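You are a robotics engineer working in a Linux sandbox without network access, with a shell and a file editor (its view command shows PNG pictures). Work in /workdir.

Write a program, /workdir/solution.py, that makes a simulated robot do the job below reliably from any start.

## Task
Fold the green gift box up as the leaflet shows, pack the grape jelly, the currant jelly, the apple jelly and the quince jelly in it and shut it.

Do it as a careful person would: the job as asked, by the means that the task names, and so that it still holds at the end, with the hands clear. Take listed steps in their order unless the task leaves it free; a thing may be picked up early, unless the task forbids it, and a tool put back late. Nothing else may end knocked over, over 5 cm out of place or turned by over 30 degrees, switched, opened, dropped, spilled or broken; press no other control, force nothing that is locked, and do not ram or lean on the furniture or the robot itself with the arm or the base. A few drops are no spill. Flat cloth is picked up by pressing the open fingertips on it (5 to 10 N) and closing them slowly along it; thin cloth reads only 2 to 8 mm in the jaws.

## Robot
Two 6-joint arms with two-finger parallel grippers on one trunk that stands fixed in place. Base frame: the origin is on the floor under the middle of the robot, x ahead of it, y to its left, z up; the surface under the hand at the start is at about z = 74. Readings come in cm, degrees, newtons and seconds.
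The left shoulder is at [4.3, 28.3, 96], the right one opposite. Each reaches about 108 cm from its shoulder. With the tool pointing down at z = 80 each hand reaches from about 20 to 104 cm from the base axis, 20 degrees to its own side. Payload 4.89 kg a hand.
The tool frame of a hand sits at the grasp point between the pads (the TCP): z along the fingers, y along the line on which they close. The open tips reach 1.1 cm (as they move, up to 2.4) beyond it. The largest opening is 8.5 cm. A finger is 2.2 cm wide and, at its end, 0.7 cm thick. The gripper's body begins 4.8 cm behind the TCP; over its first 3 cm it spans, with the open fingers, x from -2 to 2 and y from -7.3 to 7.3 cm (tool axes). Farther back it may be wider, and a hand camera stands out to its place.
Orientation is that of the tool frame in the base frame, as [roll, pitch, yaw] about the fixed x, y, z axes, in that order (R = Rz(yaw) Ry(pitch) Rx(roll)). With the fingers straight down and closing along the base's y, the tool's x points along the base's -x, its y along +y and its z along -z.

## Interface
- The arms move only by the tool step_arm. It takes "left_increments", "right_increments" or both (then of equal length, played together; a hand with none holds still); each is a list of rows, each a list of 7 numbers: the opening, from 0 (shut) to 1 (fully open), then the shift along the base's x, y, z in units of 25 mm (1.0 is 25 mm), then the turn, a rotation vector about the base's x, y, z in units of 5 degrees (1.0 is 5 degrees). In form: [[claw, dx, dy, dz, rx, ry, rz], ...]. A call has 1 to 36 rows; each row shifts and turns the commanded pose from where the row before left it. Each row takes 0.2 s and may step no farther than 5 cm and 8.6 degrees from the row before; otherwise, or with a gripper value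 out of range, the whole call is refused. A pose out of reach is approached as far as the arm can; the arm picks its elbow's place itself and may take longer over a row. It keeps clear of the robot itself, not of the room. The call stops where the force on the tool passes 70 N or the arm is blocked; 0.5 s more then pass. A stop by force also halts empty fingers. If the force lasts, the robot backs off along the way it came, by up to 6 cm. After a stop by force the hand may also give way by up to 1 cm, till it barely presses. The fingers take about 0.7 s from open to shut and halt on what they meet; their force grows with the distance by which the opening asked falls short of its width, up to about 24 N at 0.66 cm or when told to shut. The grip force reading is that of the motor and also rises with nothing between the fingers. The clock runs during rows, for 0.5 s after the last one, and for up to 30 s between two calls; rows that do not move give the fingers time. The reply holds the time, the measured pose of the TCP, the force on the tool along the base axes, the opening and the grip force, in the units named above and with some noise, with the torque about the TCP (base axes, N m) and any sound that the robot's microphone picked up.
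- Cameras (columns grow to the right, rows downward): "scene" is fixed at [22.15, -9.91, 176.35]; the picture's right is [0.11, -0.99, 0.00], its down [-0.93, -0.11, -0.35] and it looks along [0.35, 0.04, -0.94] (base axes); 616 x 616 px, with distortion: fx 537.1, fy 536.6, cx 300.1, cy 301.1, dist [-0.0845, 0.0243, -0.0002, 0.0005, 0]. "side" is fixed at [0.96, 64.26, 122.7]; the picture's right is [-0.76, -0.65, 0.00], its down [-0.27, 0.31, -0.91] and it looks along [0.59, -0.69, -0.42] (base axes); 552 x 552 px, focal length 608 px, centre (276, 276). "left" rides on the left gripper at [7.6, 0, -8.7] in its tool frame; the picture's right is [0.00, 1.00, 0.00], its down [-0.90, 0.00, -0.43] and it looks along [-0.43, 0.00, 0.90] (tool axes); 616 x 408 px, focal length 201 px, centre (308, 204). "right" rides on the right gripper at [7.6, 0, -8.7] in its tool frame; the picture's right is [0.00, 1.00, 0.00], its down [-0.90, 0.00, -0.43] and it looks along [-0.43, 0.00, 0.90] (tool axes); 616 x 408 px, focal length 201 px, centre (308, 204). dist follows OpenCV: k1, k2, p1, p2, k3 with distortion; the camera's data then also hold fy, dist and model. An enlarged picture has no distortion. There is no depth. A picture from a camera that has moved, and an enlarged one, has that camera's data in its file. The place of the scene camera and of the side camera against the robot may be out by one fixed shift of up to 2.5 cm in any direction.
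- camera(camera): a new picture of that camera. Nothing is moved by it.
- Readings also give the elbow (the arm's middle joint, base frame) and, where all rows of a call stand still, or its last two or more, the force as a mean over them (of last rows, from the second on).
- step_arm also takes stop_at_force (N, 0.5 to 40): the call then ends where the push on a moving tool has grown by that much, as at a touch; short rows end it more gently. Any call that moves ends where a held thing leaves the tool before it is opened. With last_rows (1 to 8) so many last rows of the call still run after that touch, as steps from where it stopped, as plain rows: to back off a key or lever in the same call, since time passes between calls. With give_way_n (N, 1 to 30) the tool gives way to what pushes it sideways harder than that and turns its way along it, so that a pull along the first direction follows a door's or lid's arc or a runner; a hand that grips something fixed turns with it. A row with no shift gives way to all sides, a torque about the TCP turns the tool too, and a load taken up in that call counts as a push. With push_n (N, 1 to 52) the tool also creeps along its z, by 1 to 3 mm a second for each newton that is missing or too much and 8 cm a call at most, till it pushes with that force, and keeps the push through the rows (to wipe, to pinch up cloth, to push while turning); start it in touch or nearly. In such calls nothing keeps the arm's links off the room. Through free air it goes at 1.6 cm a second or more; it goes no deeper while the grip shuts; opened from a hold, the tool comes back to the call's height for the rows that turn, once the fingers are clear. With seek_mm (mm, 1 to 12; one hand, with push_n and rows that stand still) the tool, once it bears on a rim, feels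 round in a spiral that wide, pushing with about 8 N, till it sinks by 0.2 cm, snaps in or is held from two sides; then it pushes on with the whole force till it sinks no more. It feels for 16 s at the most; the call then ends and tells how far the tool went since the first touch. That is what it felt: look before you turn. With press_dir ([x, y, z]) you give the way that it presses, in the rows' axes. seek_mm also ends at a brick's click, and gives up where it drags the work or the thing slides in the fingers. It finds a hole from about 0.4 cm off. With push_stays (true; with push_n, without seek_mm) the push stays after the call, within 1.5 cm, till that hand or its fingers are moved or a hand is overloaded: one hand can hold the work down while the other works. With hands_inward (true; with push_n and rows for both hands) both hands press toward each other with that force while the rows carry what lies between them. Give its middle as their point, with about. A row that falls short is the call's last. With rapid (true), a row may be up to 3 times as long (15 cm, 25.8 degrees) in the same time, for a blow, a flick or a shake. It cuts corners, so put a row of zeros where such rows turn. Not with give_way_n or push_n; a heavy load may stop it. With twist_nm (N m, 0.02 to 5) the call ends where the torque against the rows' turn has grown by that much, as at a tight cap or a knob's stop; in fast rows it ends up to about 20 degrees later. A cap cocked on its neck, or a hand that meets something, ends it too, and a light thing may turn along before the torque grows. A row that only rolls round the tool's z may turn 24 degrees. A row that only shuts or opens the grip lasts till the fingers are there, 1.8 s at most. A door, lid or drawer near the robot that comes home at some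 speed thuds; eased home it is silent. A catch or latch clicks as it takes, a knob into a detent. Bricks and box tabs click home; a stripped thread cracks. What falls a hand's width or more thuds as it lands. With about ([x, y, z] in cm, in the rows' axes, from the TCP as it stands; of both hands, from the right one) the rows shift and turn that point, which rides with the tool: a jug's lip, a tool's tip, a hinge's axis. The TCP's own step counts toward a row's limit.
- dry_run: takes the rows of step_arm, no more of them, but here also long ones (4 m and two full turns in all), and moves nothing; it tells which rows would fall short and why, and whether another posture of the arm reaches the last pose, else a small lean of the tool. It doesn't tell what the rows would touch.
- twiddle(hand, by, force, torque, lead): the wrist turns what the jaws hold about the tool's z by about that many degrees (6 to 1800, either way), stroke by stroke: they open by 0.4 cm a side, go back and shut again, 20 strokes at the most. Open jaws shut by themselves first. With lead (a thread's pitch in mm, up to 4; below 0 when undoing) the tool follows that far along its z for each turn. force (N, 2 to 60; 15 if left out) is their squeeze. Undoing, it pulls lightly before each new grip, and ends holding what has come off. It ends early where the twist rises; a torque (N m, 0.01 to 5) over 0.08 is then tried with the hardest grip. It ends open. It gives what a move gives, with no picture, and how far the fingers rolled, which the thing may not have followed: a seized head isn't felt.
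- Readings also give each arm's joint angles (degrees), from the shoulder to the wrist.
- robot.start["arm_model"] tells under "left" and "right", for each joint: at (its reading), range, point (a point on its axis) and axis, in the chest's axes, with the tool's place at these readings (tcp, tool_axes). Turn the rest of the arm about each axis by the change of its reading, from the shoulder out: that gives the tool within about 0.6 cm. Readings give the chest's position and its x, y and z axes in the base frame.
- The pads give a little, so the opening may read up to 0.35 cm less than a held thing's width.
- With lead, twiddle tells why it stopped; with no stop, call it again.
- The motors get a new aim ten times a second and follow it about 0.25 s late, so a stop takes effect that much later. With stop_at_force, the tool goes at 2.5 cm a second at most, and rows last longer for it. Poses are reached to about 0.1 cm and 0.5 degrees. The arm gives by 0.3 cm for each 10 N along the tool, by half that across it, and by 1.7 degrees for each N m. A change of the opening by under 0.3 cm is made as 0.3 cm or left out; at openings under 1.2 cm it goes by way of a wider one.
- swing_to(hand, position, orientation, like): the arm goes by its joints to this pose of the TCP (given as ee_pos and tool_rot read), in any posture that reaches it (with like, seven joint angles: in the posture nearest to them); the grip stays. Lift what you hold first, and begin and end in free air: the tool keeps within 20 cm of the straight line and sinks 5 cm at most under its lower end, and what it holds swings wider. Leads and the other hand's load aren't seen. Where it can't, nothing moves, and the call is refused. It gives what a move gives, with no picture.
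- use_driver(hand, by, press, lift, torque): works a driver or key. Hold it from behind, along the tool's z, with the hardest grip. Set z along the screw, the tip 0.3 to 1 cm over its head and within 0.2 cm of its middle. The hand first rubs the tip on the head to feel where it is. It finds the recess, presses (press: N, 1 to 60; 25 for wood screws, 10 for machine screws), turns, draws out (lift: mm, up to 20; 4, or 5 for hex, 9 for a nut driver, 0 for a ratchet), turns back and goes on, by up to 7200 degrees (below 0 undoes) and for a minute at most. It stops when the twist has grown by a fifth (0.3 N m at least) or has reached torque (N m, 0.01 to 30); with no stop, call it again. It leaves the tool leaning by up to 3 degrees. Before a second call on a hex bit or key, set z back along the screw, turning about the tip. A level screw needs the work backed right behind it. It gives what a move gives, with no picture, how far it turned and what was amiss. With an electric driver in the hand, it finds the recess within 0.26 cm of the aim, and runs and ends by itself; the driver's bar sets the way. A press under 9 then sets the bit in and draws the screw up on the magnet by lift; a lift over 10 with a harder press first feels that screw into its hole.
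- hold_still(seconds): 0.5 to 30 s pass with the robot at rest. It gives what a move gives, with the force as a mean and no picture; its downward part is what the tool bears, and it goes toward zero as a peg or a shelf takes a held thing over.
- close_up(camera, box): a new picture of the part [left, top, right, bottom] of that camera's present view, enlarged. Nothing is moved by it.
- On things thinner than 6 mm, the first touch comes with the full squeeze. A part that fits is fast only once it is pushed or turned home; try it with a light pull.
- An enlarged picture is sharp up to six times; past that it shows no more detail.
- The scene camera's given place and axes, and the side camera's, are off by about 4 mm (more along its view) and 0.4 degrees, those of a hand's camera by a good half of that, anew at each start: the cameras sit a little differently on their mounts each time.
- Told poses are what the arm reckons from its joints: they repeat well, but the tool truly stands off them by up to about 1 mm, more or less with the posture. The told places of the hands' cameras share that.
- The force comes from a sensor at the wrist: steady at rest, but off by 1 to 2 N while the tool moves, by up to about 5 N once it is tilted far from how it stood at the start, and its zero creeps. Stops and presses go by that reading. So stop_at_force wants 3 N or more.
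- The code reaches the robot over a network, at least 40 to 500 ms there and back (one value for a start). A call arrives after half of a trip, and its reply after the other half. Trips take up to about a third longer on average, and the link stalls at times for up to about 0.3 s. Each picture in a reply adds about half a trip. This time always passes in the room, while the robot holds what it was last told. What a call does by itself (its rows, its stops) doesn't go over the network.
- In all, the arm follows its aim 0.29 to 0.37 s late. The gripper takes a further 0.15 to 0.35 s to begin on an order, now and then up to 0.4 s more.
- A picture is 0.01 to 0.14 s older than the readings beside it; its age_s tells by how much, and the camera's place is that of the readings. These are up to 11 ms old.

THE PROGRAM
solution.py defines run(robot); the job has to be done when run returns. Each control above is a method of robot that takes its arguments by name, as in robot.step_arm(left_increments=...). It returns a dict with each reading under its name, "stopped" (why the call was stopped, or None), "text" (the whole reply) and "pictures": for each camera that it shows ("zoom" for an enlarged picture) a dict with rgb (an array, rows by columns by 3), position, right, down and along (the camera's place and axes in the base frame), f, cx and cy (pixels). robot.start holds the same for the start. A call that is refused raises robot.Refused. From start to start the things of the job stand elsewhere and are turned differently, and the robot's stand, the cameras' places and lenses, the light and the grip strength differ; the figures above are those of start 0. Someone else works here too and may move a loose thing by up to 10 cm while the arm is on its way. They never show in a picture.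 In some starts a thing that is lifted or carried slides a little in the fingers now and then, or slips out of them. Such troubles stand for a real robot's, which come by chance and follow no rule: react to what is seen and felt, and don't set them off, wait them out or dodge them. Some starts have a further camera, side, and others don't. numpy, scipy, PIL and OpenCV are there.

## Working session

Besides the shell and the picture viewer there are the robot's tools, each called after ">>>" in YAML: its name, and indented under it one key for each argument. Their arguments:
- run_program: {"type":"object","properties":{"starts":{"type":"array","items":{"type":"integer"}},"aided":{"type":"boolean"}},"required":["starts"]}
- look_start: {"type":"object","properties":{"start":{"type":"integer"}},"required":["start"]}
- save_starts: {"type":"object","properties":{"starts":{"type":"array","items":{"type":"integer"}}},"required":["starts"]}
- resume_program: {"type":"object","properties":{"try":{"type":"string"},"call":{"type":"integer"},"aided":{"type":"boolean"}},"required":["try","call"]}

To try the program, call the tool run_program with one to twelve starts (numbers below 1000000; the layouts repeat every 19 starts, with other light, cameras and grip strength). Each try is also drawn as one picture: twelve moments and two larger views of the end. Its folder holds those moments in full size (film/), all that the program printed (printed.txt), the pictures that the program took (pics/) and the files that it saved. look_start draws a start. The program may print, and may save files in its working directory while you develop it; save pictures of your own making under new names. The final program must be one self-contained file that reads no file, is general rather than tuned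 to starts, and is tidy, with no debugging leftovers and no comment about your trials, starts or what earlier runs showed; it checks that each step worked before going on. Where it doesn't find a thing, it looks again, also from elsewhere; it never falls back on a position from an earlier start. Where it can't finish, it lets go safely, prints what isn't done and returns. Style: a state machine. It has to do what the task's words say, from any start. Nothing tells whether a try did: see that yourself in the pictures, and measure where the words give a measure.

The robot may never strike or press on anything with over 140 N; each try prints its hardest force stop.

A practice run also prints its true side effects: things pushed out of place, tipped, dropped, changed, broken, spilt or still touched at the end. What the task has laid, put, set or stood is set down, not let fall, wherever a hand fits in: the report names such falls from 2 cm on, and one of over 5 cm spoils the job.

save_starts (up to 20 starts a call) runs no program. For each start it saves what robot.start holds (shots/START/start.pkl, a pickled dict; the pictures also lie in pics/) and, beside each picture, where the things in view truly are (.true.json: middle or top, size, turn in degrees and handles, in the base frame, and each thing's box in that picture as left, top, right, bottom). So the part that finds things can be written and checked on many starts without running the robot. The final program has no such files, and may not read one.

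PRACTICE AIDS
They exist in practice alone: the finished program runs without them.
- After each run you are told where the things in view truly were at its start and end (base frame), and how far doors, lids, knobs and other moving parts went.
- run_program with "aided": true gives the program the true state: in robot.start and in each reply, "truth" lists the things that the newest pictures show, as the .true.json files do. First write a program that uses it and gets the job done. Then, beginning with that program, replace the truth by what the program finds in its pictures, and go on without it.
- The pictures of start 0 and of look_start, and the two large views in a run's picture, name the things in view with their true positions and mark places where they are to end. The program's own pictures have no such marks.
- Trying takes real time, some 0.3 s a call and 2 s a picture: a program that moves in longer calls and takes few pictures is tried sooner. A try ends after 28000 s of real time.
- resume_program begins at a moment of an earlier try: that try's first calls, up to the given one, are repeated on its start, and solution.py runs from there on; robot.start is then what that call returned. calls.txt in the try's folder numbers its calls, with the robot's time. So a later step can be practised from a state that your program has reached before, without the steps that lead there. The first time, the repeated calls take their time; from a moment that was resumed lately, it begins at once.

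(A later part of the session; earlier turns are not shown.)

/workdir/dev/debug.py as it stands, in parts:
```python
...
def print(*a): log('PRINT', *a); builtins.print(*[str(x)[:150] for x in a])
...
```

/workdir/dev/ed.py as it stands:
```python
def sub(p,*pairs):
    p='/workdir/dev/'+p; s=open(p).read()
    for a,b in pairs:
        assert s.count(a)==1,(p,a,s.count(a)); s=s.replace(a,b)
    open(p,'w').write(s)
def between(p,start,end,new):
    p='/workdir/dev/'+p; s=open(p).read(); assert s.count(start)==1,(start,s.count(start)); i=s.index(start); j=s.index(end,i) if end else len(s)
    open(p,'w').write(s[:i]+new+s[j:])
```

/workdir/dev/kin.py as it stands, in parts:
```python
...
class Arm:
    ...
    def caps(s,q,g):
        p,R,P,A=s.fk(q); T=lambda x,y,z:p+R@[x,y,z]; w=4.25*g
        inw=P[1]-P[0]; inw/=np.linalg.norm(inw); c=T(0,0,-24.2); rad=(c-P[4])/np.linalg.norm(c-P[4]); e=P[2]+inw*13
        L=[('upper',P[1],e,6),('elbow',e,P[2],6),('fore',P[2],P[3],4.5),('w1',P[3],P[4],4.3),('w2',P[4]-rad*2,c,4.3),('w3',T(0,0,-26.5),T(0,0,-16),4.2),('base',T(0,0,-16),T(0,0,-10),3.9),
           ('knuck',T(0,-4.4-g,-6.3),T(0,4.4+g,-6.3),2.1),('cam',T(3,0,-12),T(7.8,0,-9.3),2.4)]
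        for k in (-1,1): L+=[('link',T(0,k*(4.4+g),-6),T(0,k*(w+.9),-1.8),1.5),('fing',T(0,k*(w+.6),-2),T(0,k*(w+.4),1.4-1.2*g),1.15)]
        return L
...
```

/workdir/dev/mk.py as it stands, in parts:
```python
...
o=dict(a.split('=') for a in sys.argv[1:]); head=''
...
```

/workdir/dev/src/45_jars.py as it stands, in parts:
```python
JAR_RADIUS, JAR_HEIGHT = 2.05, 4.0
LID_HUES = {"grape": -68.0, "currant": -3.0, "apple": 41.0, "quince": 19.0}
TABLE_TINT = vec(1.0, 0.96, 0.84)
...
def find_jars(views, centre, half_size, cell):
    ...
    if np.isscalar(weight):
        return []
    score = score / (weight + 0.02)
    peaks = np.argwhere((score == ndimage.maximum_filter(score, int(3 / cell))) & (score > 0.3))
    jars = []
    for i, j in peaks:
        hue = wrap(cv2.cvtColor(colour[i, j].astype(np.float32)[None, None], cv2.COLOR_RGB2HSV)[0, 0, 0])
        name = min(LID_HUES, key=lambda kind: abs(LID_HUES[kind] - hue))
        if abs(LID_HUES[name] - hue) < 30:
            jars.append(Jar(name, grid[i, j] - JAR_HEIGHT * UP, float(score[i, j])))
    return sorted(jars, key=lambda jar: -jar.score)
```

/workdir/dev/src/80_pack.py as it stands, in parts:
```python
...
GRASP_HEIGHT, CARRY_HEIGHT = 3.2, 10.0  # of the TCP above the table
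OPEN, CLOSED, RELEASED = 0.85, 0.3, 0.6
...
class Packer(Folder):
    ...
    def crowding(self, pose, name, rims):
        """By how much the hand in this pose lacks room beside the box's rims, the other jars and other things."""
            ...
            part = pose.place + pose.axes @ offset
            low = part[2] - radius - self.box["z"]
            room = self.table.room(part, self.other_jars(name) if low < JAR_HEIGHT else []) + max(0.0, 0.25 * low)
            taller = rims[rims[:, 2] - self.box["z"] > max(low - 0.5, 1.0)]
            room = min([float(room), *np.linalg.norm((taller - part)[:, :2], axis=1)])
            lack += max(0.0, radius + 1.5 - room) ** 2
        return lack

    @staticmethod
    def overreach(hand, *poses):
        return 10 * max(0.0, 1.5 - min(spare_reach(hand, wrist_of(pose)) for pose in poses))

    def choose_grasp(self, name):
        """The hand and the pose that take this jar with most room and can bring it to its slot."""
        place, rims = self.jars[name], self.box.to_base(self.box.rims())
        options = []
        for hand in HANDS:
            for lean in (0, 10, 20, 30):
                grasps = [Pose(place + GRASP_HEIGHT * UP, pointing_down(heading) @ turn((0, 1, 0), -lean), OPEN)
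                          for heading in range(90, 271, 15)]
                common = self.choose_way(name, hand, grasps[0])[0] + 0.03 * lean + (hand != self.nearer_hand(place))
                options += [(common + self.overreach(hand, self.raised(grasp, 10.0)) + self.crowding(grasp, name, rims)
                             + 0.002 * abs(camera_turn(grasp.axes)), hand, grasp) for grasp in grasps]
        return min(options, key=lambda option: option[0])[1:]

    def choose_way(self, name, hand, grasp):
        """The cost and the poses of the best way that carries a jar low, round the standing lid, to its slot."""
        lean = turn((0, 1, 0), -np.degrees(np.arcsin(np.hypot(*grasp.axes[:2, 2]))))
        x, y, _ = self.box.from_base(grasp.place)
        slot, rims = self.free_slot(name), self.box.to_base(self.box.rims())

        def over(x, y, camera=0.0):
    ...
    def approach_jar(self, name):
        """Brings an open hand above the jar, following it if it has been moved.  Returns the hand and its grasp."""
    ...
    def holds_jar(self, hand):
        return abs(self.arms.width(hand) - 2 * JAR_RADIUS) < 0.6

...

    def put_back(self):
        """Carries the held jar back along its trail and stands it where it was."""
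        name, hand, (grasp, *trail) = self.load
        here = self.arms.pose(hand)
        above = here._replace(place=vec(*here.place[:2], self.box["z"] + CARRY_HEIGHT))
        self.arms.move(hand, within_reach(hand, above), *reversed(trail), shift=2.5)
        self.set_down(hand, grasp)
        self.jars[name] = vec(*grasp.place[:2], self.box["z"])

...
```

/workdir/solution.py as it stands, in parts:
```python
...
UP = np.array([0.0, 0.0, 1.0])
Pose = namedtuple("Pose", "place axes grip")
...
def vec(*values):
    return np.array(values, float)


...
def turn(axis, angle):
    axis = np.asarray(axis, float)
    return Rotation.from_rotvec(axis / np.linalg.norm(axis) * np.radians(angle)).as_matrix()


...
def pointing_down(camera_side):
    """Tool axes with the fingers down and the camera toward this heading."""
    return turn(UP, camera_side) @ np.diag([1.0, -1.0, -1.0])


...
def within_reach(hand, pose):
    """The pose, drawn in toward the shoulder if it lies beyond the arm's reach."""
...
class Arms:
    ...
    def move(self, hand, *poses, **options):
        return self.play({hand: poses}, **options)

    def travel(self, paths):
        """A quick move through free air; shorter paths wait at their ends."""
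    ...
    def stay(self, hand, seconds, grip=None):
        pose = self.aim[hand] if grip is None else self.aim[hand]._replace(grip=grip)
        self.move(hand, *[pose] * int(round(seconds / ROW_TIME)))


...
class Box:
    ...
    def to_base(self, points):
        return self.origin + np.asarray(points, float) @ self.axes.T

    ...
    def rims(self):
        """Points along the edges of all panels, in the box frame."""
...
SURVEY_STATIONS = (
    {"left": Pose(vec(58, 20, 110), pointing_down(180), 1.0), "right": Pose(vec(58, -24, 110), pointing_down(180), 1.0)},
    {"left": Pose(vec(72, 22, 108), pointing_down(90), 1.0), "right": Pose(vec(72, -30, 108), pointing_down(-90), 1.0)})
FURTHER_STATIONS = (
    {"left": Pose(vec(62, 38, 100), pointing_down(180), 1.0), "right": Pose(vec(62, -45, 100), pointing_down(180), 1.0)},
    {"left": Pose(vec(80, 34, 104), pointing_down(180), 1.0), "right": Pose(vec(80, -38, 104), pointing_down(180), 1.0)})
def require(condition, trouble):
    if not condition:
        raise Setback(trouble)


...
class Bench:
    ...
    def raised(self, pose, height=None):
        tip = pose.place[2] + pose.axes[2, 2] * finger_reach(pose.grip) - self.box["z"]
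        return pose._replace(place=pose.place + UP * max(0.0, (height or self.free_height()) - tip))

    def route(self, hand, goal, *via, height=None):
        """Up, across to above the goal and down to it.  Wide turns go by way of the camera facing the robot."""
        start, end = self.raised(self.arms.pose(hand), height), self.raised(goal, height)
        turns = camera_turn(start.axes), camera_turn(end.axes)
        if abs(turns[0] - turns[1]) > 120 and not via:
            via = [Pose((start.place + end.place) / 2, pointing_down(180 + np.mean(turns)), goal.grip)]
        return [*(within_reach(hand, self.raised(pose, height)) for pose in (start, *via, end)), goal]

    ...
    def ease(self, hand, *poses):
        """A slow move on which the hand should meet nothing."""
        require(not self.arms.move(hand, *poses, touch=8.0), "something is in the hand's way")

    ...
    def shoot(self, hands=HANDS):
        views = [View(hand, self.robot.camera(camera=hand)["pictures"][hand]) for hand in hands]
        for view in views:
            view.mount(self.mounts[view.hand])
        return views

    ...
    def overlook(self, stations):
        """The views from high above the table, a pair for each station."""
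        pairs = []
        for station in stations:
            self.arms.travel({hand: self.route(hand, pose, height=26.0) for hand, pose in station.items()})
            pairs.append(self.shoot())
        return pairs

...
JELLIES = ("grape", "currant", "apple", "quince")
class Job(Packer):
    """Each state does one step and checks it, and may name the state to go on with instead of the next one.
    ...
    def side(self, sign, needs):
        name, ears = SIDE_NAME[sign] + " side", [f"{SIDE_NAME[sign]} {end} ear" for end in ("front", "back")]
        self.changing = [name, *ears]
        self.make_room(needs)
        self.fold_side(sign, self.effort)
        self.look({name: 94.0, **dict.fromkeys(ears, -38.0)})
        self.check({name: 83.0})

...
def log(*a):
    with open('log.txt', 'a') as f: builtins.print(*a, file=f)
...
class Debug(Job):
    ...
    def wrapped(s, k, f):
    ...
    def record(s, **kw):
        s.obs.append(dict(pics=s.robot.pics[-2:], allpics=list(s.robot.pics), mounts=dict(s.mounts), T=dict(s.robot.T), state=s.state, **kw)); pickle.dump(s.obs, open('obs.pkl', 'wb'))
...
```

View /workdir/dev/o.png

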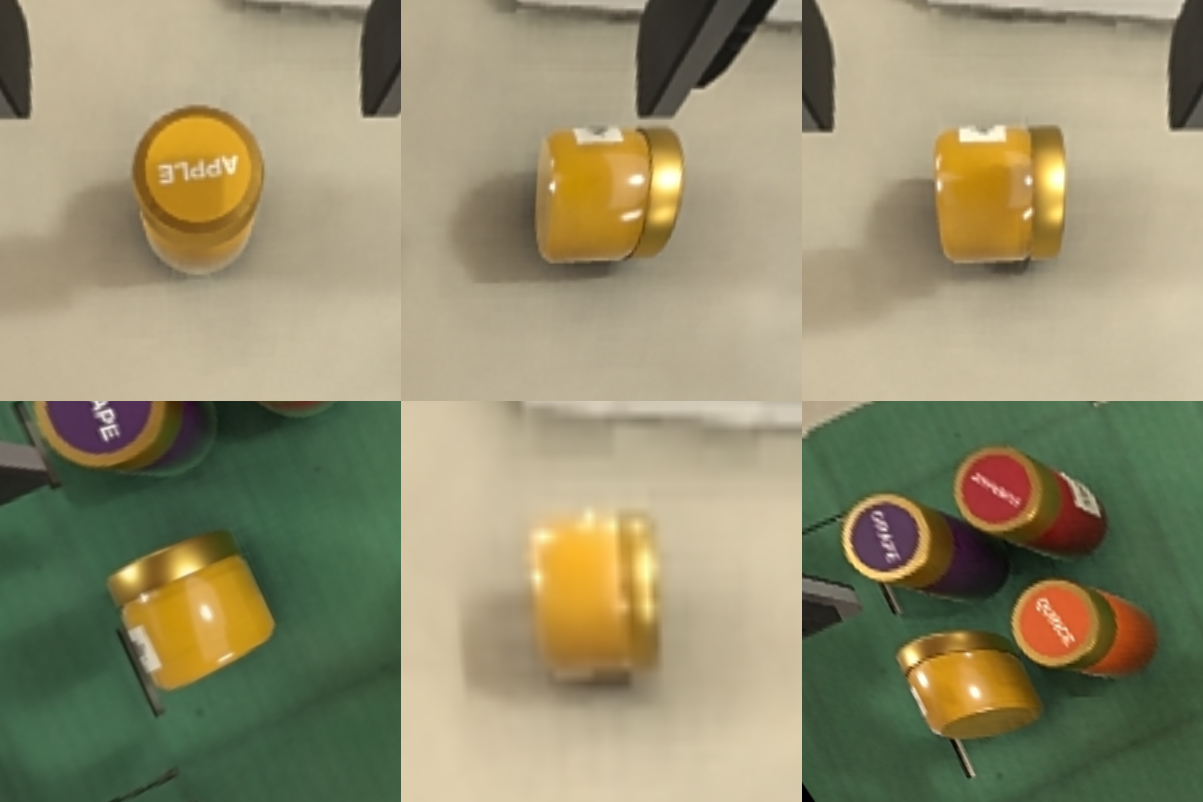

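```bash
cd /workdir && cat dev/x_pack.py dev/mk.py && python - <<'E'
import sys; sys.path.insert(0,'dev')
from ed import *
sub('src/45_jars.py',('"grape": -68.0','"grape": -62.0'),('hue) < 30:','hue) < 35:'))
sub('src/80_pack.py',('''    def put_back(self):''','''    @staticmethod
    def astride(place, heading, lean, grip=OPEN):
        """The pose that straddles the middle of the jar at this place, the wrist leaning toward the camera's side."""
        axes = pointing_down(heading) @ turn((0, 1, 0), -lean)
        return Pose(place + JAR_RADIUS * UP - (GRASP_HEIGHT - JAR_RADIUS) * axes[:, 2], axes, grip)

    def tip_jar(self, hand, place, heading, leans):
        """Turns a jar by a right angle: takes it with the first of these leans and sets it down with the second."""
        self.arms.move(hand, self.astride(place + 6 * UP, heading, leans[0]))
        self.ease(hand, self.astride(place, heading, leans[0]))
        self.arms.stay(hand, 1.4, CLOSED)
        require(self.holds_jar(hand), "the fingers missed the jar")
        self.arms.move(hand, *[self.astride(place + 2 * UP, heading, lean, CLOSED) for lean in np.linspace(*leans, 13)])
        self.set_down(hand, self.astride(place, heading, leans[1]))

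    def put_back(self):'''))
E
cat > dev/x_lay.py <<'E'
class Debug(Debug):
    def __init__(s, robot):
        super().__init__(robot); f = s.states['find the blank']
        s.states = {'find the blank': f, **{'lay ' + n: s.wrapped('lay ' + n, lambda n=n: s.lay(n)) for n in JELLIES}, 'over': s.wrapped('over', s.over)}
        s.rng = np.random.default_rng(int(robot.start['left_ee_pos'][0] * 100)); s.caps = {}
    def snaps(s, hand, name, cap, n):
        p = s.jars[name]; s.caps[name] = cap
        for k in range(n):
            off = vec(*s.rng.normal(0, 1.0 + 1.5 * k, 2), 0)
            pose = within_reach(hand, s.raised(s.astride(p + off, s.rng.uniform(95, 265), s.rng.choice([0, 0, 10, 20])), 8.0))
            s.arms.travel({hand: s.route(hand, pose)}); s.shoot([hand]); s.record(lay=name, cap=cap, place=p)
        t = s.robot.T[name + ' jelly']; log('  ', name, cap, p, t['centre'], t['tilt'], t['yaw'])
    def lay(s, name):
        hand, grasp = s.approach_jar(name); p = s.jars[name]; rims = s.box.to_base(s.box.rims())
        def cost(o):
            ps = [s.astride(p, o[0], l) for l in o[1]]
            return s.overreach(hand, *ps) + sum(s.crowding(q, name, rims) for q in ps) + s.rng.uniform(0, 0.3)
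        h, leans = min([(h, l) for h in range(90, 271, 15) for l in ((30, -60), (-60, 30))], key=cost)
        log('  tip', hand, h, leans, round(cost((h, leans)), 1))
        s.arms.travel({hand: s.route(hand, s.astride(p + 8 * UP, h, 0))})
        s.tip_jar(hand, p, h, leans); s.snaps(hand, name, (h + 180 * (leans[0] > 0)) % 360, 3)
        if s.rng.uniform() < 0.35:
            s.arms.travel({hand: s.route(hand, s.astride(p + 8 * UP, h, 0))})
            s.tip_jar(hand, p, h, leans); s.snaps(hand, name, 'down', 2)
    def set_down(s, hand, pose): Job.set_down(s, hand, pose)
    def over(s):
        s.overlook((*SURVEY_STATIONS, FURTHER_STATIONS[0])); s.record(over=dict(s.caps), places=dict(s.jars))
E
python dev/mk.py extra=dev/x_lay.py && python -c "import ast;ast.parse(open('solution.py').read())"
```

```text
_init = Debug.__init__
def _only_pack(s, robot):
    _init(s, robot)
    for k in list(s.states):
        if not any(w in k for w in ('blank', 'pack', 'contents')): del s.states[k]
Debug.__init__ = _only_pack
"""mk.py [stop=TEXT] [resume=RUN:CALL] [extra=FILE]: builds solution.py with the debug wrapper"""
import sys,glob,pickle,zlib,base64,numpy as np
o=dict(a.split('=') for a in sys.argv[1:]); head=''
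if 'stop' in o: head+=f"STOP_AT={o['stop']!r}\n"
if 'resume' in o:
    r,c=o['resume'].split(':'); st=pickle.load(open(glob.glob(f'/workdir/runs/{r}')[0]+'/saved.pkl','rb'))[int(c)]
    st['table']=dict(st['table'],distance=st['table']['distance'].astype(np.float16))
    head+=f"RESUME={base64.b64encode(zlib.compress(pickle.dumps(st)))!r}\n"; print(st['state'])
src='\n\n\n'.join(open(f).read().strip('\n') for f in sorted(glob.glob('/workdir/dev/src/*.py')))
open('/workdir/solution.py','w').write(src+'\n\n\n'+head+open('/workdir/dev/debug.py').read()+(open(o['extra']).read() if 'extra' in o else ''))
```

>>> run_program:
  starts: [77,78,81,83,88]
  aided: true

```text
start 77: the program ran to its end; ended at 294 s after 129 calls; force stops 0; side effects: none; picture: runs/038_start77/film.png
truly, at the start (base frame, cm): green gift box middle [81.8, -10.3, 74.1], turned 33.0 degrees; grape jelly middle [85.4, 23.2, 76.0], turned -107.0 degrees; green gift box inside top [81.7, -10.2, 74.3], turned 33.0 degrees; currant jelly middle [64.2, -42.5, 76.0], turned -22.0 degrees; apple jelly middle [70.6, 26.6, 76.0], turned -45.0 degrees; quince jelly middle [81.4, -37.8, 76.0], turned -63.0 degrees; green gift box lid flap middle [66.2, 13.4, 74.1], turned to 0.0 degrees (shut 90.0, open 0.0); yellow round brick middle [69.5, -55.7, 75.2], turned -86.0 degrees; green gift box lid middle [71.1, 5.9, 74.1], turned to 0.0 degrees (shut 90.0, open 0.0); black two-by-four brick middle [63.3, -57.2, 75.2], turned 93.0 degrees; green gift box left lid wing middle [62.5, 0.6, 74.1], turned to 0.0 degrees (shut 90.0, open 0.0); green gift box right lid wing middle [79.4, 11.8, 74.1], turned to 0.0 degrees (shut 90.0, open 0.0); red two-by-four building plate middle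 [76.3, -57.0, 74.5], turned -90.0 degrees; black round brick middle [69.5, -62.1, 75.2], turned 87.0 degrees; green gift box back wall middle [76.3, -2.0, 74.1], turned to -0.0 degrees (shut 90.0, open 0.0); green gift box left front ear middle [78.0, -24.8, 74.1], turned to -0.0 degrees (shut 90.0, open 0.0)
truly, at the end (base frame, cm): green gift box middle [81.8, -10.3, 74.2], turned 33.0 degrees; grape jelly middle [85.4, 23.1, 76.0], turned 81.0 degrees; green gift box inside top [81.7, -10.2, 74.3], turned 33.0 degrees; currant jelly middle [64.1, -42.8, 76.0], turned -152.0 degrees; apple jelly middle [70.4, 26.5, 76.0], turned -108.0 degrees; quince jelly middle [81.4, -38.0, 76.0], turned -30.0 degrees; green gift box lid flap middle [66.2, 13.4, 74.1], turned to 0.0 degrees (shut 90.0, open 0.0); green gift box right lid wing middle [79.4, 11.8, 74.1], turned to 0.0 degrees (shut 90.0, open 0.0); green gift box lid middle [71.1, 5.9, 74.1], turned to -0.0 degrees (shut 90.0, open 0.0); yellow round brick middle [69.5, -55.7, 75.2], turned -86.0 degrees; green gift box left front ear middle [78.0, -24.8, 74.2], turned to 0.0 degrees (shut 90.0, open 0.0); black two-by-four brick middle [63.3, -57.2, 75.2], turned 93.0 degrees; red two-by-four building plate middle [76.3, -57.0, 74.5], turned -90.0 degrees; green gift box left lid wing middle [62.5, 0.6, 74.1], turned to 0.0 degrees (shut 90.0, open 0.0); green gift box left side middle [72.4, -16.5, 74.2], turned to 0.0 degrees (shut 90.0, open 0.0); green gift box right back ear middle [85.7, 4.2, 74.2], turned to 0.0 degrees (shut 90.0, open 0.0)
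truly, parts that move: green gift box lid flap turns from 90 (shut) to 0 (open) degrees: 0 at the start, 0 to 0 on the way, 0 at the end; green gift box lid turns from 90 (shut) to 0 (open) degrees: 0 at the start, 0 to 0 on the way, -0 at the end; green gift box left lid wing turns from 90 (shut) to 0 (open) degrees: 0 at the start, 0 to 0 on the way, 0 at the end; green gift box right lid wing turns from 90 (shut) to 0 (open) degrees: 0 at the start, 0 to 0 on the way, 0 at the end; green gift box back wall turns from 90 (shut) to 0 (open) degrees: -0 at the start, -0 to -0 on the way, 0 at the end; green gift box left front ear turns from 90 (shut) to 0 (open) degrees: -0 at the start, -0 to -0 on the way, 0 at the end; green gift box left side turns from 90 (shut) to 0 (open) degrees: -0 at the start, -0 to -0 on the way, 0 at the end; green gift box left back ear turns from 90 (shut) to 0 (open) degrees: 0 at the start, 0 to 0 on the way, 0 at the end
The box is folded, packed and shut.

start 78: the program ran to its end; ended at 190 s after 90 calls; force stops 0; side effects: none; picture: runs/038_start78/film.png
truly, at the start (base frame, cm): green gift box middle [78.5, 3.1, 74.1], turned 167.0 degrees; grape jelly middle [78.2, 28.8, 76.0], turned -29.0 degrees; green gift box inside top [78.5, 2.9, 74.3], turned 167.0 degrees; currant jelly middle [76.4, -33.8, 76.0], turned 1.0 degrees; apple jelly middle [64.5, 26.9, 76.0], turned -126.0 degrees; quince jelly middle [86.2, -31.6, 76.0], turned -103.0 degrees; green gift box right front ear middle [69.9, 15.3, 74.1], turned to -0.0 degrees (shut 90.0, open 0.0); green gift box right lid wing middle [64.2, -13.9, 74.1], turned to 0.0 degrees (shut 90.0, open 0.0); green gift box right side middle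 [67.6, 5.6, 74.1], turned to -0.0 degrees (shut 90.0, open 0.0); green gift box lid flap middle [72.2, -24.6, 74.1], turned to 0.0 degrees (shut 90.0, open 0.0); green gift box wall top middle [81.4, 15.6, 74.1], turned to -0.0 degrees (shut 90.0, open 0.0); green gift box inner wall middle [82.0, 18.4, 74.1], turned to -0.0 degrees (shut 90.0, open 0.0); green gift box right back ear middle [65.4, -4.1, 74.1], turned to 0.0 degrees (shut 90.0, open 0.0); green gift box front wall middle [80.8, 12.8, 74.1], turned to -0.0 degrees (shut 90.0, open 0.0); green gift box lid middle [74.2, -15.9, 74.1], turned to 0.0 degrees (shut 90.0, open 0.0); green gift box back wall middle [76.3, -6.7, 74.1], turned to -0.0 degrees (shut 90.0, open 0.0)
truly, at the end (base frame, cm): green gift box middle [78.5, 3.1, 74.2], turned 167.0 degrees; grape jelly middle [78.0, 28.9, 76.1], turned -15.0 degrees; green gift box inside top [78.5, 2.9, 74.3], turned 167.0 degrees; currant jelly middle [76.9, -33.5, 76.1], turned 30.0 degrees; apple jelly middle [64.3, 27.1, 76.1], turned -135.0 degrees; quince jelly middle [86.1, -31.4, 76.1], turned -165.0 degrees; green gift box lid flap middle [72.2, -24.6, 74.1], turned to -0.0 degrees (shut 90.0, open 0.0); green gift box lid middle [74.2, -15.9, 74.1], turned to -0.0 degrees (shut 90.0, open 0.0); green gift box right lid wing middle [64.2, -13.9, 74.1], turned to 0.0 degrees (shut 90.0, open 0.0); green gift box left lid wing middle [84.0, -18.4, 74.1], turned to 0.0 degrees (shut 90.0, open 0.0); green gift box right front ear middle [69.9, 15.3, 74.2], turned to -0.0 degrees (shut 90.0, open 0.0); green gift box inner wall middle [82.0, 18.4, 74.1], turned to 0.0 degrees (shut 90.0, open 0.0); green gift box back wall middle [76.3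, -6.7, 74.2], turned to 0.0 degrees (shut 90.0, open 0.0); green gift box wall top middle [81.4, 15.6, 74.1], turned to 0.0 degrees (shut 90.0, open 0.0); green gift box right back ear middle [65.4, -4.1, 74.2], turned to 0.0 degrees (shut 90.0, open 0.0); green gift box front wall middle [80.8, 12.8, 74.1], turned to -0.0 degrees (shut 90.0, open 0.0)
truly, parts that move: green gift box right front ear turns from 90 (shut) to 0 (open) degrees: -0 at the start, -0 to -0 on the way, -0 at the end; green gift box right lid wing turns from 90 (shut) to 0 (open) degrees: 0 at the start, 0 to 0 on the way, 0 at the end; green gift box right side turns from 90 (shut) to 0 (open) degrees: -0 at the start, -0 to -0 on the way, 0 at the end; green gift box lid flap turns from 90 (shut) to 0 (open) degrees: 0 at the start, 0 to 0 on the way, -0 at the end; green gift box wall top turns from 90 (shut) to 0 (open) degrees: -0 at the start, -0 to -0 on the way, 0 at the end; green gift box inner wall turns from 90 (shut) to 0 (open) degrees: -0 at the start, -0 to -0 on the way, 0 at the end; green gift box right back ear turns from 90 (shut) to 0 (open) degrees: 0 at the start, 0 to 0 on the way, 0 at the end; green gift box front wall turns from 90 (shut) to 0 (open) degrees: -0 at the start, -0 to -0 on the way, -0 at the end
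The box is folded, packed and shut.

start 81: the program ran to its end; ended at 150 s after 73 calls; force stops 0; side effects: none; picture: runs/038_start81/film.png
truly, at the start (base frame, cm): green gift box middle [66.6, 6.8, 74.1], turned 168.0 degrees; grape jelly middle [78.2, 27.2, 76.0], turned 128.0 degrees; green gift box inside top [66.5, 6.6, 74.3], turned 168.0 degrees; currant jelly middle [76.3, -38.9, 76.0], turned 91.0 degrees; apple jelly middle [53.6, 32.4, 76.0], turned 117.0 degrees; quince jelly middle [80.5, -25.3, 76.0], turned -111.0 degrees; green gift box right front ear middle [57.6, 18.8, 74.1], turned to -0.0 degrees (shut 90.0, open 0.0); green gift box inner wall middle [69.8, 22.1, 74.1], turned to -0.0 degrees (shut 90.0, open 0.0); green gift box wall top middle [69.2, 19.4, 74.1], turned to -0.0 degrees (shut 90.0, open 0.0); green gift box front wall middle [68.6, 16.5, 74.1], turned to -0.0 degrees (shut 90.0, open 0.0); green gift box right side middle [55.6, 9.1, 74.1], turned to -0.0 degrees (shut 90.0, open 0.0); green gift box lid flap middle [60.7, -21.1, 74.1], turned to 0.0 degrees (shut 90.0, open 0.0); green gift box left lid wing middle [72.4, -14.6, 74.1], turned to 0.0 degrees (shut 90.0, open 0.0); yellow round brick middle [59.6, -50.6, 75.2], turned -86.0 degrees; red two-by-four building plate middle [66.3, -51.9, 74.5], turned -90.0 degrees; green gift box lid middle [62.6, -12.3, 74.1], turned to 0.0 degrees (shut 90.0, open 0.0)
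truly, at the end (base frame, cm): green gift box middle [66.6, 6.8, 74.2], turned 168.0 degrees; grape jelly middle [78.1, 27.2, 76.1], turned 165.0 degrees; green gift box inside top [66.5, 6.6, 74.3], turned 168.0 degrees; currant jelly middle [76.1, -38.9, 76.1], turned 30.0 degrees; apple jelly middle [53.7, 32.6, 76.1], turned -150.0 degrees; quince jelly middle [80.5, -25.3, 76.0], turned -111.0 degrees; green gift box left lid wing middle [72.4, -14.6, 74.1], turned to 0.0 degrees (shut 90.0, open 0.0); green gift box lid flap middle [60.7, -21.1, 74.1], turned to 0.0 degrees (shut 90.0, open 0.0); green gift box left back ear middle [75.5, -5.2, 74.2], turned to 0.0 degrees (shut 90.0, open 0.0); green gift box inner wall middle [69.8, 22.1, 74.2], turned to -0.0 degrees (shut 90.0, open 0.0); green gift box lid middle [62.6, -12.3, 74.1], turned to 0.0 degrees (shut 90.0, open 0.0); green gift box wall top middle [69.2, 19.4, 74.2], turned to -0.0 degrees (shut 90.0, open 0.0); green gift box right front ear middle [57.6, 18.8, 74.2], turned to 0.0 degrees (shut 90.0, open 0.0); green gift box front wall middle [68.6, 16.5, 74.2], turned to 0.0 degrees (shut 90.0, open 0.0); red two-by-four building plate middle [66.3, -51.9, 74.5], turned -90.0 degrees; green gift box back wall middle [64.5, -3.0, 74.2], turned to -0.0 degrees (shut 90.0, open 0.0)
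truly, parts that move: green gift box right front ear turns from 90 (shut) to 0 (open) degrees: -0 at the start, -0 to -0 on the way, 0 at the end; green gift box inner wall turns from 90 (shut) to 0 (open) degrees: -0 at the start, -0 to -0 on the way, -0 at the end; green gift box wall top turns from 90 (shut) to 0 (open) degrees: -0 at the start, -0 to -0 on the way, -0 at the end; green gift box front wall turns from 90 (shut) to 0 (open) degrees: -0 at the start, -0 to -0 on the way, 0 at the end; green gift box right side turns from 90 (shut) to 0 (open) degrees: -0 at the start, -0 to -0 on the way, 0 at the end; green gift box lid flap turns from 90 (shut) to 0 (open) degrees: 0 at the start, 0 to 0 on the way, 0 at the end; green gift box left lid wing turns from 90 (shut) to 0 (open) degrees: 0 at the start, 0 to 0 on the way, 0 at the end; green gift box lid turns from 90 (shut) to 0 (open) degrees: 0 at the start, 0 to 0 on the way, 0 at the end
lay quince: the move was stopped: out of reach
lay quince: the move was stopped: out of reach
lay quince: the move was stopped: out of reach
lay quince: the move was stopped: out of reach
lay quince: the move was stopped: out of reach
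lay quince: the move was stopped: out of reach
withdrawing: the move was stopped: out of reach
Not done: lay quince, over

start 83: the program ran to its end; ended at 126 s after 61 calls; force stops 0; side effects: none; picture: runs/038_start83/film.png
truly, at the start (base frame, cm): green gift box middle [80.3, -7.1, 74.1], turned 178.0 degrees; grape jelly middle [76.3, 20.8, 76.0], turned 51.0 degrees; green gift box inside top [80.3, -7.3, 74.3], turned 178.0 degrees; currant jelly middle [97.8, -37.5, 76.0], turned 59.0 degrees; apple jelly middle [76.8, 27.9, 76.0], turned 178.0 degrees; quince jelly middle [70.6, -43.0, 76.0], turned 42.0 degrees; green gift box right lid wing middle [69.6, -26.6, 74.1], turned to 0.0 degrees (shut 90.0, open 0.0); green gift box right back ear middle [68.9, -16.7, 74.1], turned to 0.0 degrees (shut 90.0, open 0.0); green gift box right front ear middle [69.4, 3.2, 74.1], turned to -0.0 degrees (shut 90.0, open 0.0); green gift box right side middle [69.1, -6.8, 74.1], turned to -0.0 degrees (shut 90.0, open 0.0); green gift box inner wall middle [80.8, 8.6, 74.1], turned to -0.0 degrees (shut 90.0, open 0.0); green gift box wall top middle [80.7, 5.7, 74.1], turned to -0.0 degrees (shut 90.0, open 0.0); green gift box lid middle [79.8, -26.5, 74.1], turned to 0.0 degrees (shut 90.0, open 0.0); green gift box front wall middle [80.6, 2.8, 74.1], turned to -0.0 degrees (shut 90.0, open 0.0); green gift box back wall middle [80.1, -17.1, 74.1], turned to -0.0 degrees (shut 90.0, open 0.0); green gift box lid flap middle [79.5, -35.5, 74.1], turned to 0.0 degrees (shut 90.0, open 0.0)
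truly, at the end (base frame, cm): green gift box middle [80.3, -7.1, 74.2], turned 178.0 degrees; grape jelly middle [76.4, 20.9, 76.0], turned -55.0 degrees; green gift box inside top [80.3, -7.3, 74.3], turned 178.0 degrees; currant jelly middle [97.8, -37.5, 76.0], turned 59.0 degrees; apple jelly middle [76.8, 27.9, 76.0], turned 178.0 degrees; quince jelly middle [70.6, -43.0, 76.0], turned 42.0 degrees; green gift box left lid wing middle [89.9, -27.2, 74.1], turned to 0.0 degrees (shut 90.0, open 0.0); green gift box lid flap middle [79.5, -35.5, 74.1], turned to 0.0 degrees (shut 90.0, open 0.0); green gift box lid middle [79.8, -26.5, 74.1], turned to -0.0 degrees (shut 90.0, open 0.0); green gift box left back ear middle [91.3, -17.4, 74.2], turned to 0.0 degrees (shut 90.0, open 0.0); green gift box inner wall middle [80.8, 8.6, 74.1], turned to 0.0 degrees (shut 90.0, open 0.0); green gift box right front ear middle [69.4, 3.2, 74.1], turned to -0.0 degrees (shut 90.0, open 0.0); green gift box wall top middle [80.7, 5.7, 74.1], turned to -0.0 degrees (shut 90.0, open 0.0); red two-by-four building plate middle [76.3, -57.0, 74.5], turned -90.0 degrees; green gift box front wall middle [80.6, 2.8, 74.1], turned to -0.0 degrees (shut 90.0, open 0.0); green gift box back wall middle [80.1, -17.1, 74.2], turned to -0.0 degrees (shut 90.0, open 0.0)
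truly, parts that move: green gift box right lid wing turns from 90 (shut) to 0 (open) degrees: 0 at the start, 0 to 0 on the way, 0 at the end; green gift box right back ear turns from 90 (shut) to 0 (open) degrees: 0 at the start, 0 to 0 on the way, 0 at the end; green gift box right front ear turns from 90 (shut) to 0 (open) degrees: -0 at the start, -0 to -0 on the way, -0 at the end; green gift box right side turns from 90 (shut) to 0 (open) degrees: -0 at the start, -0 to -0 on the way, 0 at the end; green gift box inner wall turns from 90 (shut) to 0 (open) degrees: -0 at the start, -0 to -0 on the way, 0 at the end; green gift box wall top turns from 90 (shut) to 0 (open) degrees: -0 at the start, -0 to -0 on the way, -0 at the end; green gift box lid turns from 90 (shut) to 0 (open) degrees: 0 at the start, 0 to 0 on the way, -0 at the end; green gift box front wall turns from 90 (shut) to 0 (open) degrees: -0 at the start, -0 to -0 on the way, -0 at the end
lay currant: the move was stopped: out of reach
lay currant: the move was stopped: out of reach
lay currant: the move was stopped: out of reach
lay currant: the move was stopped: out of reach
lay currant: the move was stopped: out of reach
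lay currant: the move was stopped: out of reach
withdrawing: the move was stopped: out of reach
Not done: lay currant, lay apple, lay quince, over

start 88: the program ran to its end; ended at 333 s after 129 calls; force stops 0; side effects: none; picture: runs/038_start88/film.png
truly, at the start (base frame, cm): green gift box middle [74.2, -6.1, 74.1], turned 8.0 degrees; grape jelly middle [81.2, 25.9, 76.0], turned -105.0 degrees; green gift box inside top [74.2, -6.0, 74.3], turned 8.0 degrees; currant jelly middle [68.2, -37.3, 76.0], turned -137.0 degrees; apple jelly middle [88.8, 22.6, 76.0], turned -45.0 degrees; quince jelly middle [87.4, -46.5, 76.0], turned -60.0 degrees; green gift box lid flap middle [70.2, 22.0, 74.1], turned to 0.0 degrees (shut 90.0, open 0.0); green gift box lid middle [71.5, 13.1, 74.1], turned to 0.0 degrees (shut 90.0, open 0.0); green gift box left lid wing middle [61.4, 12.0, 74.1], turned to 0.0 degrees (shut 90.0, open 0.0); green gift box right lid wing middle [81.5, 14.8, 74.1], turned to 0.0 degrees (shut 90.0, open 0.0); yellow round brick middle [74.5, -55.7, 75.2], turned -86.0 degrees; black two-by-four brick middle [68.3, -57.2, 75.2], turned 93.0 degrees; green gift box back wall middle [72.8, 3.8, 74.1], turned to -0.0 degrees (shut 90.0, open 0.0); green gift box left back ear middle [61.7, 2.1, 74.1], turned to 0.0 degrees (shut 90.0, open 0.0); green gift box inner wall middle [76.4, -21.7, 74.1], turned to -0.0 degrees (shut 90.0, open 0.0); red two-by-four building plate middle [81.3, -57.0, 74.5], turned -90.0 degrees
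truly, at the end (base frame, cm): green gift box middle [74.2, -6.1, 74.2], turned 8.0 degrees; grape jelly middle [81.0, 25.9, 76.0], turned 104.0 degrees; green gift box inside top [74.2, -6.0, 74.3], turned 8.0 degrees; currant jelly middle [68.1, -37.3, 76.0], turned -37.0 degrees; apple jelly middle [88.5, 22.7, 76.1], turned -15.0 degrees; quince jelly middle [87.4, -46.7, 76.0], turned 57.0 degrees; green gift box lid flap middle [70.2, 22.0, 74.1], turned to 0.0 degrees (shut 90.0, open 0.0); green gift box lid middle [71.5, 13.1, 74.1], turned to -0.0 degrees (shut 90.0, open 0.0); green gift box left lid wing middle [61.4, 12.0, 74.1], turned to -0.0 degrees (shut 90.0, open 0.0); green gift box right lid wing middle [81.5, 14.8, 74.1], turned to 0.0 degrees (shut 90.0, open 0.0); green gift box inner wall middle [76.4, -21.7, 74.2], turned to -0.0 degrees (shut 90.0, open 0.0); green gift box wall top middle [76.0, -18.9, 74.2], turned to -0.0 degrees (shut 90.0, open 0.0); green gift box left front ear middle [64.5, -17.6, 74.2], turned to -0.0 degrees (shut 90.0, open 0.0); green gift box back wall middle [72.8, 3.8, 74.2], turned to 0.0 degrees (shut 90.0, open 0.0); green gift box front wall middle [75.6, -16.0, 74.2], turned to 0.0 degrees (shut 90.0, open 0.0); yellow round brick middle [74.5, -55.7, 75.2], turned -86.0 degrees
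truly, parts that move: green gift box lid flap turns from 90 (shut) to 0 (open) degrees: 0 at the start, 0 to 0 on the way, 0 at the end; green gift box lid turns from 90 (shut) to 0 (open) degrees: 0 at the start, 0 to 0 on the way, -0 at the end; green gift box left lid wing turns from 90 (shut) to 0 (open) degrees: 0 at the start, 0 to 0 on the way, -0 at the end; green gift box right lid wing turns from 90 (shut) to 0 (open) degrees: 0 at the start, 0 to 0 on the way, 0 at the end; green gift box back wall turns from 90 (shut) to 0 (open) degrees: -0 at the start, -0 to -0 on the way, 0 at the end; green gift box left back ear turns from 90 (shut) to 0 (open) degrees: 0 at the start, 0 to 0 on the way, 0 at the end; green gift box inner wall turns from 90 (shut) to 0 (open) degrees: -0 at the start, -0 to -0 on the way, -0 at the end; green gift box left front ear turns from 90 (shut) to 0 (open) degrees: -0 at the start, -0 to -0 on the way, -0 at the end
The box is folded, packed and shut.
```

```bash
cd /workdir && for s in 81 83; do tail -22 runs/038_start$s/log.txt | cut -c1-170 | grep -v "^PRINT" | head -14; tail -14 runs/038_start$s/calls.txt | tr '\n' ';'; echo; done; grep -h "tip \|!" runs/038_start{77,78,88}/log.txt | cut -c1-140; sed -n 1,60p dev/kin.py
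```

```text
== lay currant call 29 t=59.1 real 62
  sight7 c31 right currant [ 76.15 -39.    74.03] ([76.3, -38.9, 76.0], 0)
  tip right 120 (30, -60) 0.3
   moved 36 currant jelly [76.1, -39.0, 76.0] [76.0, -38.9, 78.2] 90
   currant 300 [ 76.15 -39.    74.03] [76.1, -38.9, 76.1] 90 30.0
== lay apple call 46 t=96.3 real 98
  sight11 c48 left apple [53.5  32.5  74.03] ([53.6, 32.4, 76.0], 0)
  tip left 120 (-60, 30) 0.2
   moved 53 apple jelly [53.6, 32.4, 76.0] [53.5, 32.5, 78.1] 90
   apple 120 [53.5  32.5  74.03] [53.7, 32.6, 76.1] 90 -150.0
== lay quince call 63 t=132.9 real 132
  sight15 c65 right quince [ 80.4  -25.35  74.03] ([80.5, -25.3, 76.0], 0)
  tip right 135 (-60, 30) 0.2
end call 73 t=149.4 real 144
60 130.5 s step_arm;61 130.7 s camera;62 132.9 s step_arm;63 133.1 s camera;64 136.9 s step_arm;65 137.1 s camera;66 140.2 s step_arm;67 142.8 s step_arm;68 143.8 s step_arm;69 144.9 s step_arm;70 145.9 s step_arm;71 146.9 s step_arm;72 148.2 s step_arm;73 149.4 s step_arm;
  tip left 90 (-60, 30) 0.2
   moved 19 grape jelly [76.2, 20.8, 76.0] [76.3, 20.8, 78.1] 90
   grape 90 [76.25 20.9  74.  ] [76.4, 20.9, 76.1] 90 0.0
   moved 34 grape jelly [76.3, 20.9, 76.0] [76.4, 20.9, 78.0] 180
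   grape down [76.25 20.9  74.  ] [76.4, 20.9, 76.0] 180 -55.0
== lay currant call 42 t=91.0 real 93
  sight9 c44 right currant [ 97.75 -37.5   74.  ] ([97.8, -37.5, 76.0], 0)
  tip right 90 (-60, 30) 56.9
  obs10 c52 (80.6,-7.1,-92) q0.97 e(0.29,0.02,0.2)
  obs11 c55 (80.3,-7.0,-92) q0.96 e(0.03,0.07,0.3)
== lay currant call 55 t=113.0 real 112
  sight12 c57 right currant [ 97.65 -37.5   74.  ] ([97.8, -37.5, 76.0], 0)
  tip right 90 (-60, 30) 56.0
end call 61 t=125.7 real 122
48 104.0 s step_arm;49 105.3 s step_arm;50 109.7 s step_arm;51 109.8 s camera;52 109.9 s camera;53 113.0 s step_arm;54 113.1 s camera;55 113.2 s camera;56 116.5 s step_arm;57 116.6 s camera;58 120.9 s step_arm;59 123.1 s step_arm;60 124.4 s step_arm;61 125.7 s step_arm;
  tip left 255 (30, -60) 0.1
  tip right 180 (30, -60) 0.2
  tip left 195 (-60, 30) 0.1
  tip right 240 (-60, 30) 0.2
  tip left 255 (-60, 30) 0.1
  tip right 120 (-60, 30) 0.3
  tip left 135 (30, -60) 0.0
  tip right 105 (30, -60) 0.0
  tip left 270 (30, -60) 0.0
  tip right 180 (30, -60) 0.0
  tip left 255 (-60, 30) 1.6
  tip right 270 (30, -60) 0.3
import numpy as np
from scipy.spatial.transform import Rotation as Rot
class Arm:
    def __init__(s,start,h):
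        m=start['arm_model'][h]; k=[0,1,3,4,5,6]
        s.q0=np.array(m['at'])[k]; s.p=np.array(m['point'])[k]+[0,0,96]; s.a=np.array(m['axis'])[k]; s.a/=np.linalg.norm(s.a,axis=1)[:,None]
        s.lim=np.array(m['range'])[k]; s.tcp=np.array(m['tcp'])+[0,0,96]; s.R=np.array(m['tool_axes']).T; s.q=s.q0.copy()
    def fk(s,q):
        R=np.eye(3); t=np.zeros(3); P=[]; A=[]
        for i in range(6):
            P.append(R@s.p[i]+t); A.append(R@s.a[i])
            Ri=Rot.from_rotvec(s.a[i]*np.radians(q[i]-s.q0[i])).as_matrix()
            t=t+R@(s.p[i]-Ri@s.p[i]); R=R@Ri
        return R@s.tcp+t,R@s.R,np.array(P),np.array(A)
    def ik(s,p,R,q=None):
        q=(s.q if q is None else q).copy()
        for it in range(40):
            pp,RR,P,A=s.fk(q); e=np.r_[p-pp,20*Rot.from_matrix(R@RR.T).as_rotvec()]
            if np.linalg.norm(e)<.03: break
            J=np.r_[np.cross(A,pp-P).T,20*A.T]
            d=np.degrees(np.linalg.solve(J.T@J+.5*np.eye(6),J.T@e)); q=np.clip(q+d*min(1,15/np.abs(d).max()),s.lim[:,0],s.lim[:,1])
        return q,np.linalg.norm(e)
    def caps(s,q,g):
        p,R,P,A=s.fk(q); T=lambda x,y,z:p+R@[x,y,z]; w=4.25*g
        inw=P[1]-P[0]; inw/=np.linalg.norm(inw); c=T(0,0,-24.2); rad=(c-P[4])/np.linalg.norm(c-P[4]); e=P[2]+inw*13
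        L=[('upper',P[1],e,6),('elbow',e,P[2],6),('fore',P[2],P[3],4.5),('w1',P[3],P[4],4.3),('w2',P[4]-rad*2,c,4.3),('w3',T(0,0,-26.5),T(0,0,-16),4.2),('base',T(0,0,-16),T(0,0,-10),3.9),
           ('knuck',T(0,-4.4-g,-6.3),T(0,4.4+g,-6.3),2.1),('cam',T(3,0,-12),T(7.8,0,-9.3),2.4)]
        for k in (-1,1): L+=[('link',T(0,k*(4.4+g),-6),T(0,k*(w+.9),-1.8),1.5),('fing',T(0,k*(w+.6),-2),T(0,k*(w+.4),1.4-1.2*g),1.15)]
        return L
def segdist(a,b,c,d):
    t=np.linspace(0,1,9)[:,None]; X=a+(b-a)*t; u=np.clip((X-c)@(d-c)/((d-c)@(d-c)),0,1)[:,None]
    return np.linalg.norm(X-c-u*(d-c),axis=1).min()
def clearance(A,B):
    return min((min(segdist(a,b,c,d),segdist(c,d,a,b))-r-t,n,m) for n,a,b,r in A for m,c,d,t in B if np.linalg.norm(a+b-c-d)/2<(np.linalg.norm(a-b)+np.linalg.norm(c-d))/2+r+t+15 or n==m=='upper')
```

```bash
cd /workdir && python - <<'E'
from PIL import Image
import glob
W=Image.new('RGB',(1400,700))
for i,s in enumerate((81,83)):
    fs=sorted(glob.glob(f'runs/038_start{s}/film/*')); print(fs[-3:])
    im=Image.open(fs[-1]).convert('RGB'); im.thumbnail((700,700)); W.paste(im,(i*700,0))
W.save('dev/o.png')
E
```

```text
['runs/038_start81/film/09_125s.png', 'runs/038_start81/film/10_140s.png', 'runs/038_start81/film/11_150s.png']
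['runs/038_start83/film/09_105s.png', 'runs/038_start83/film/10_113s.png', 'runs/038_start83/film/11_126s.png']
```

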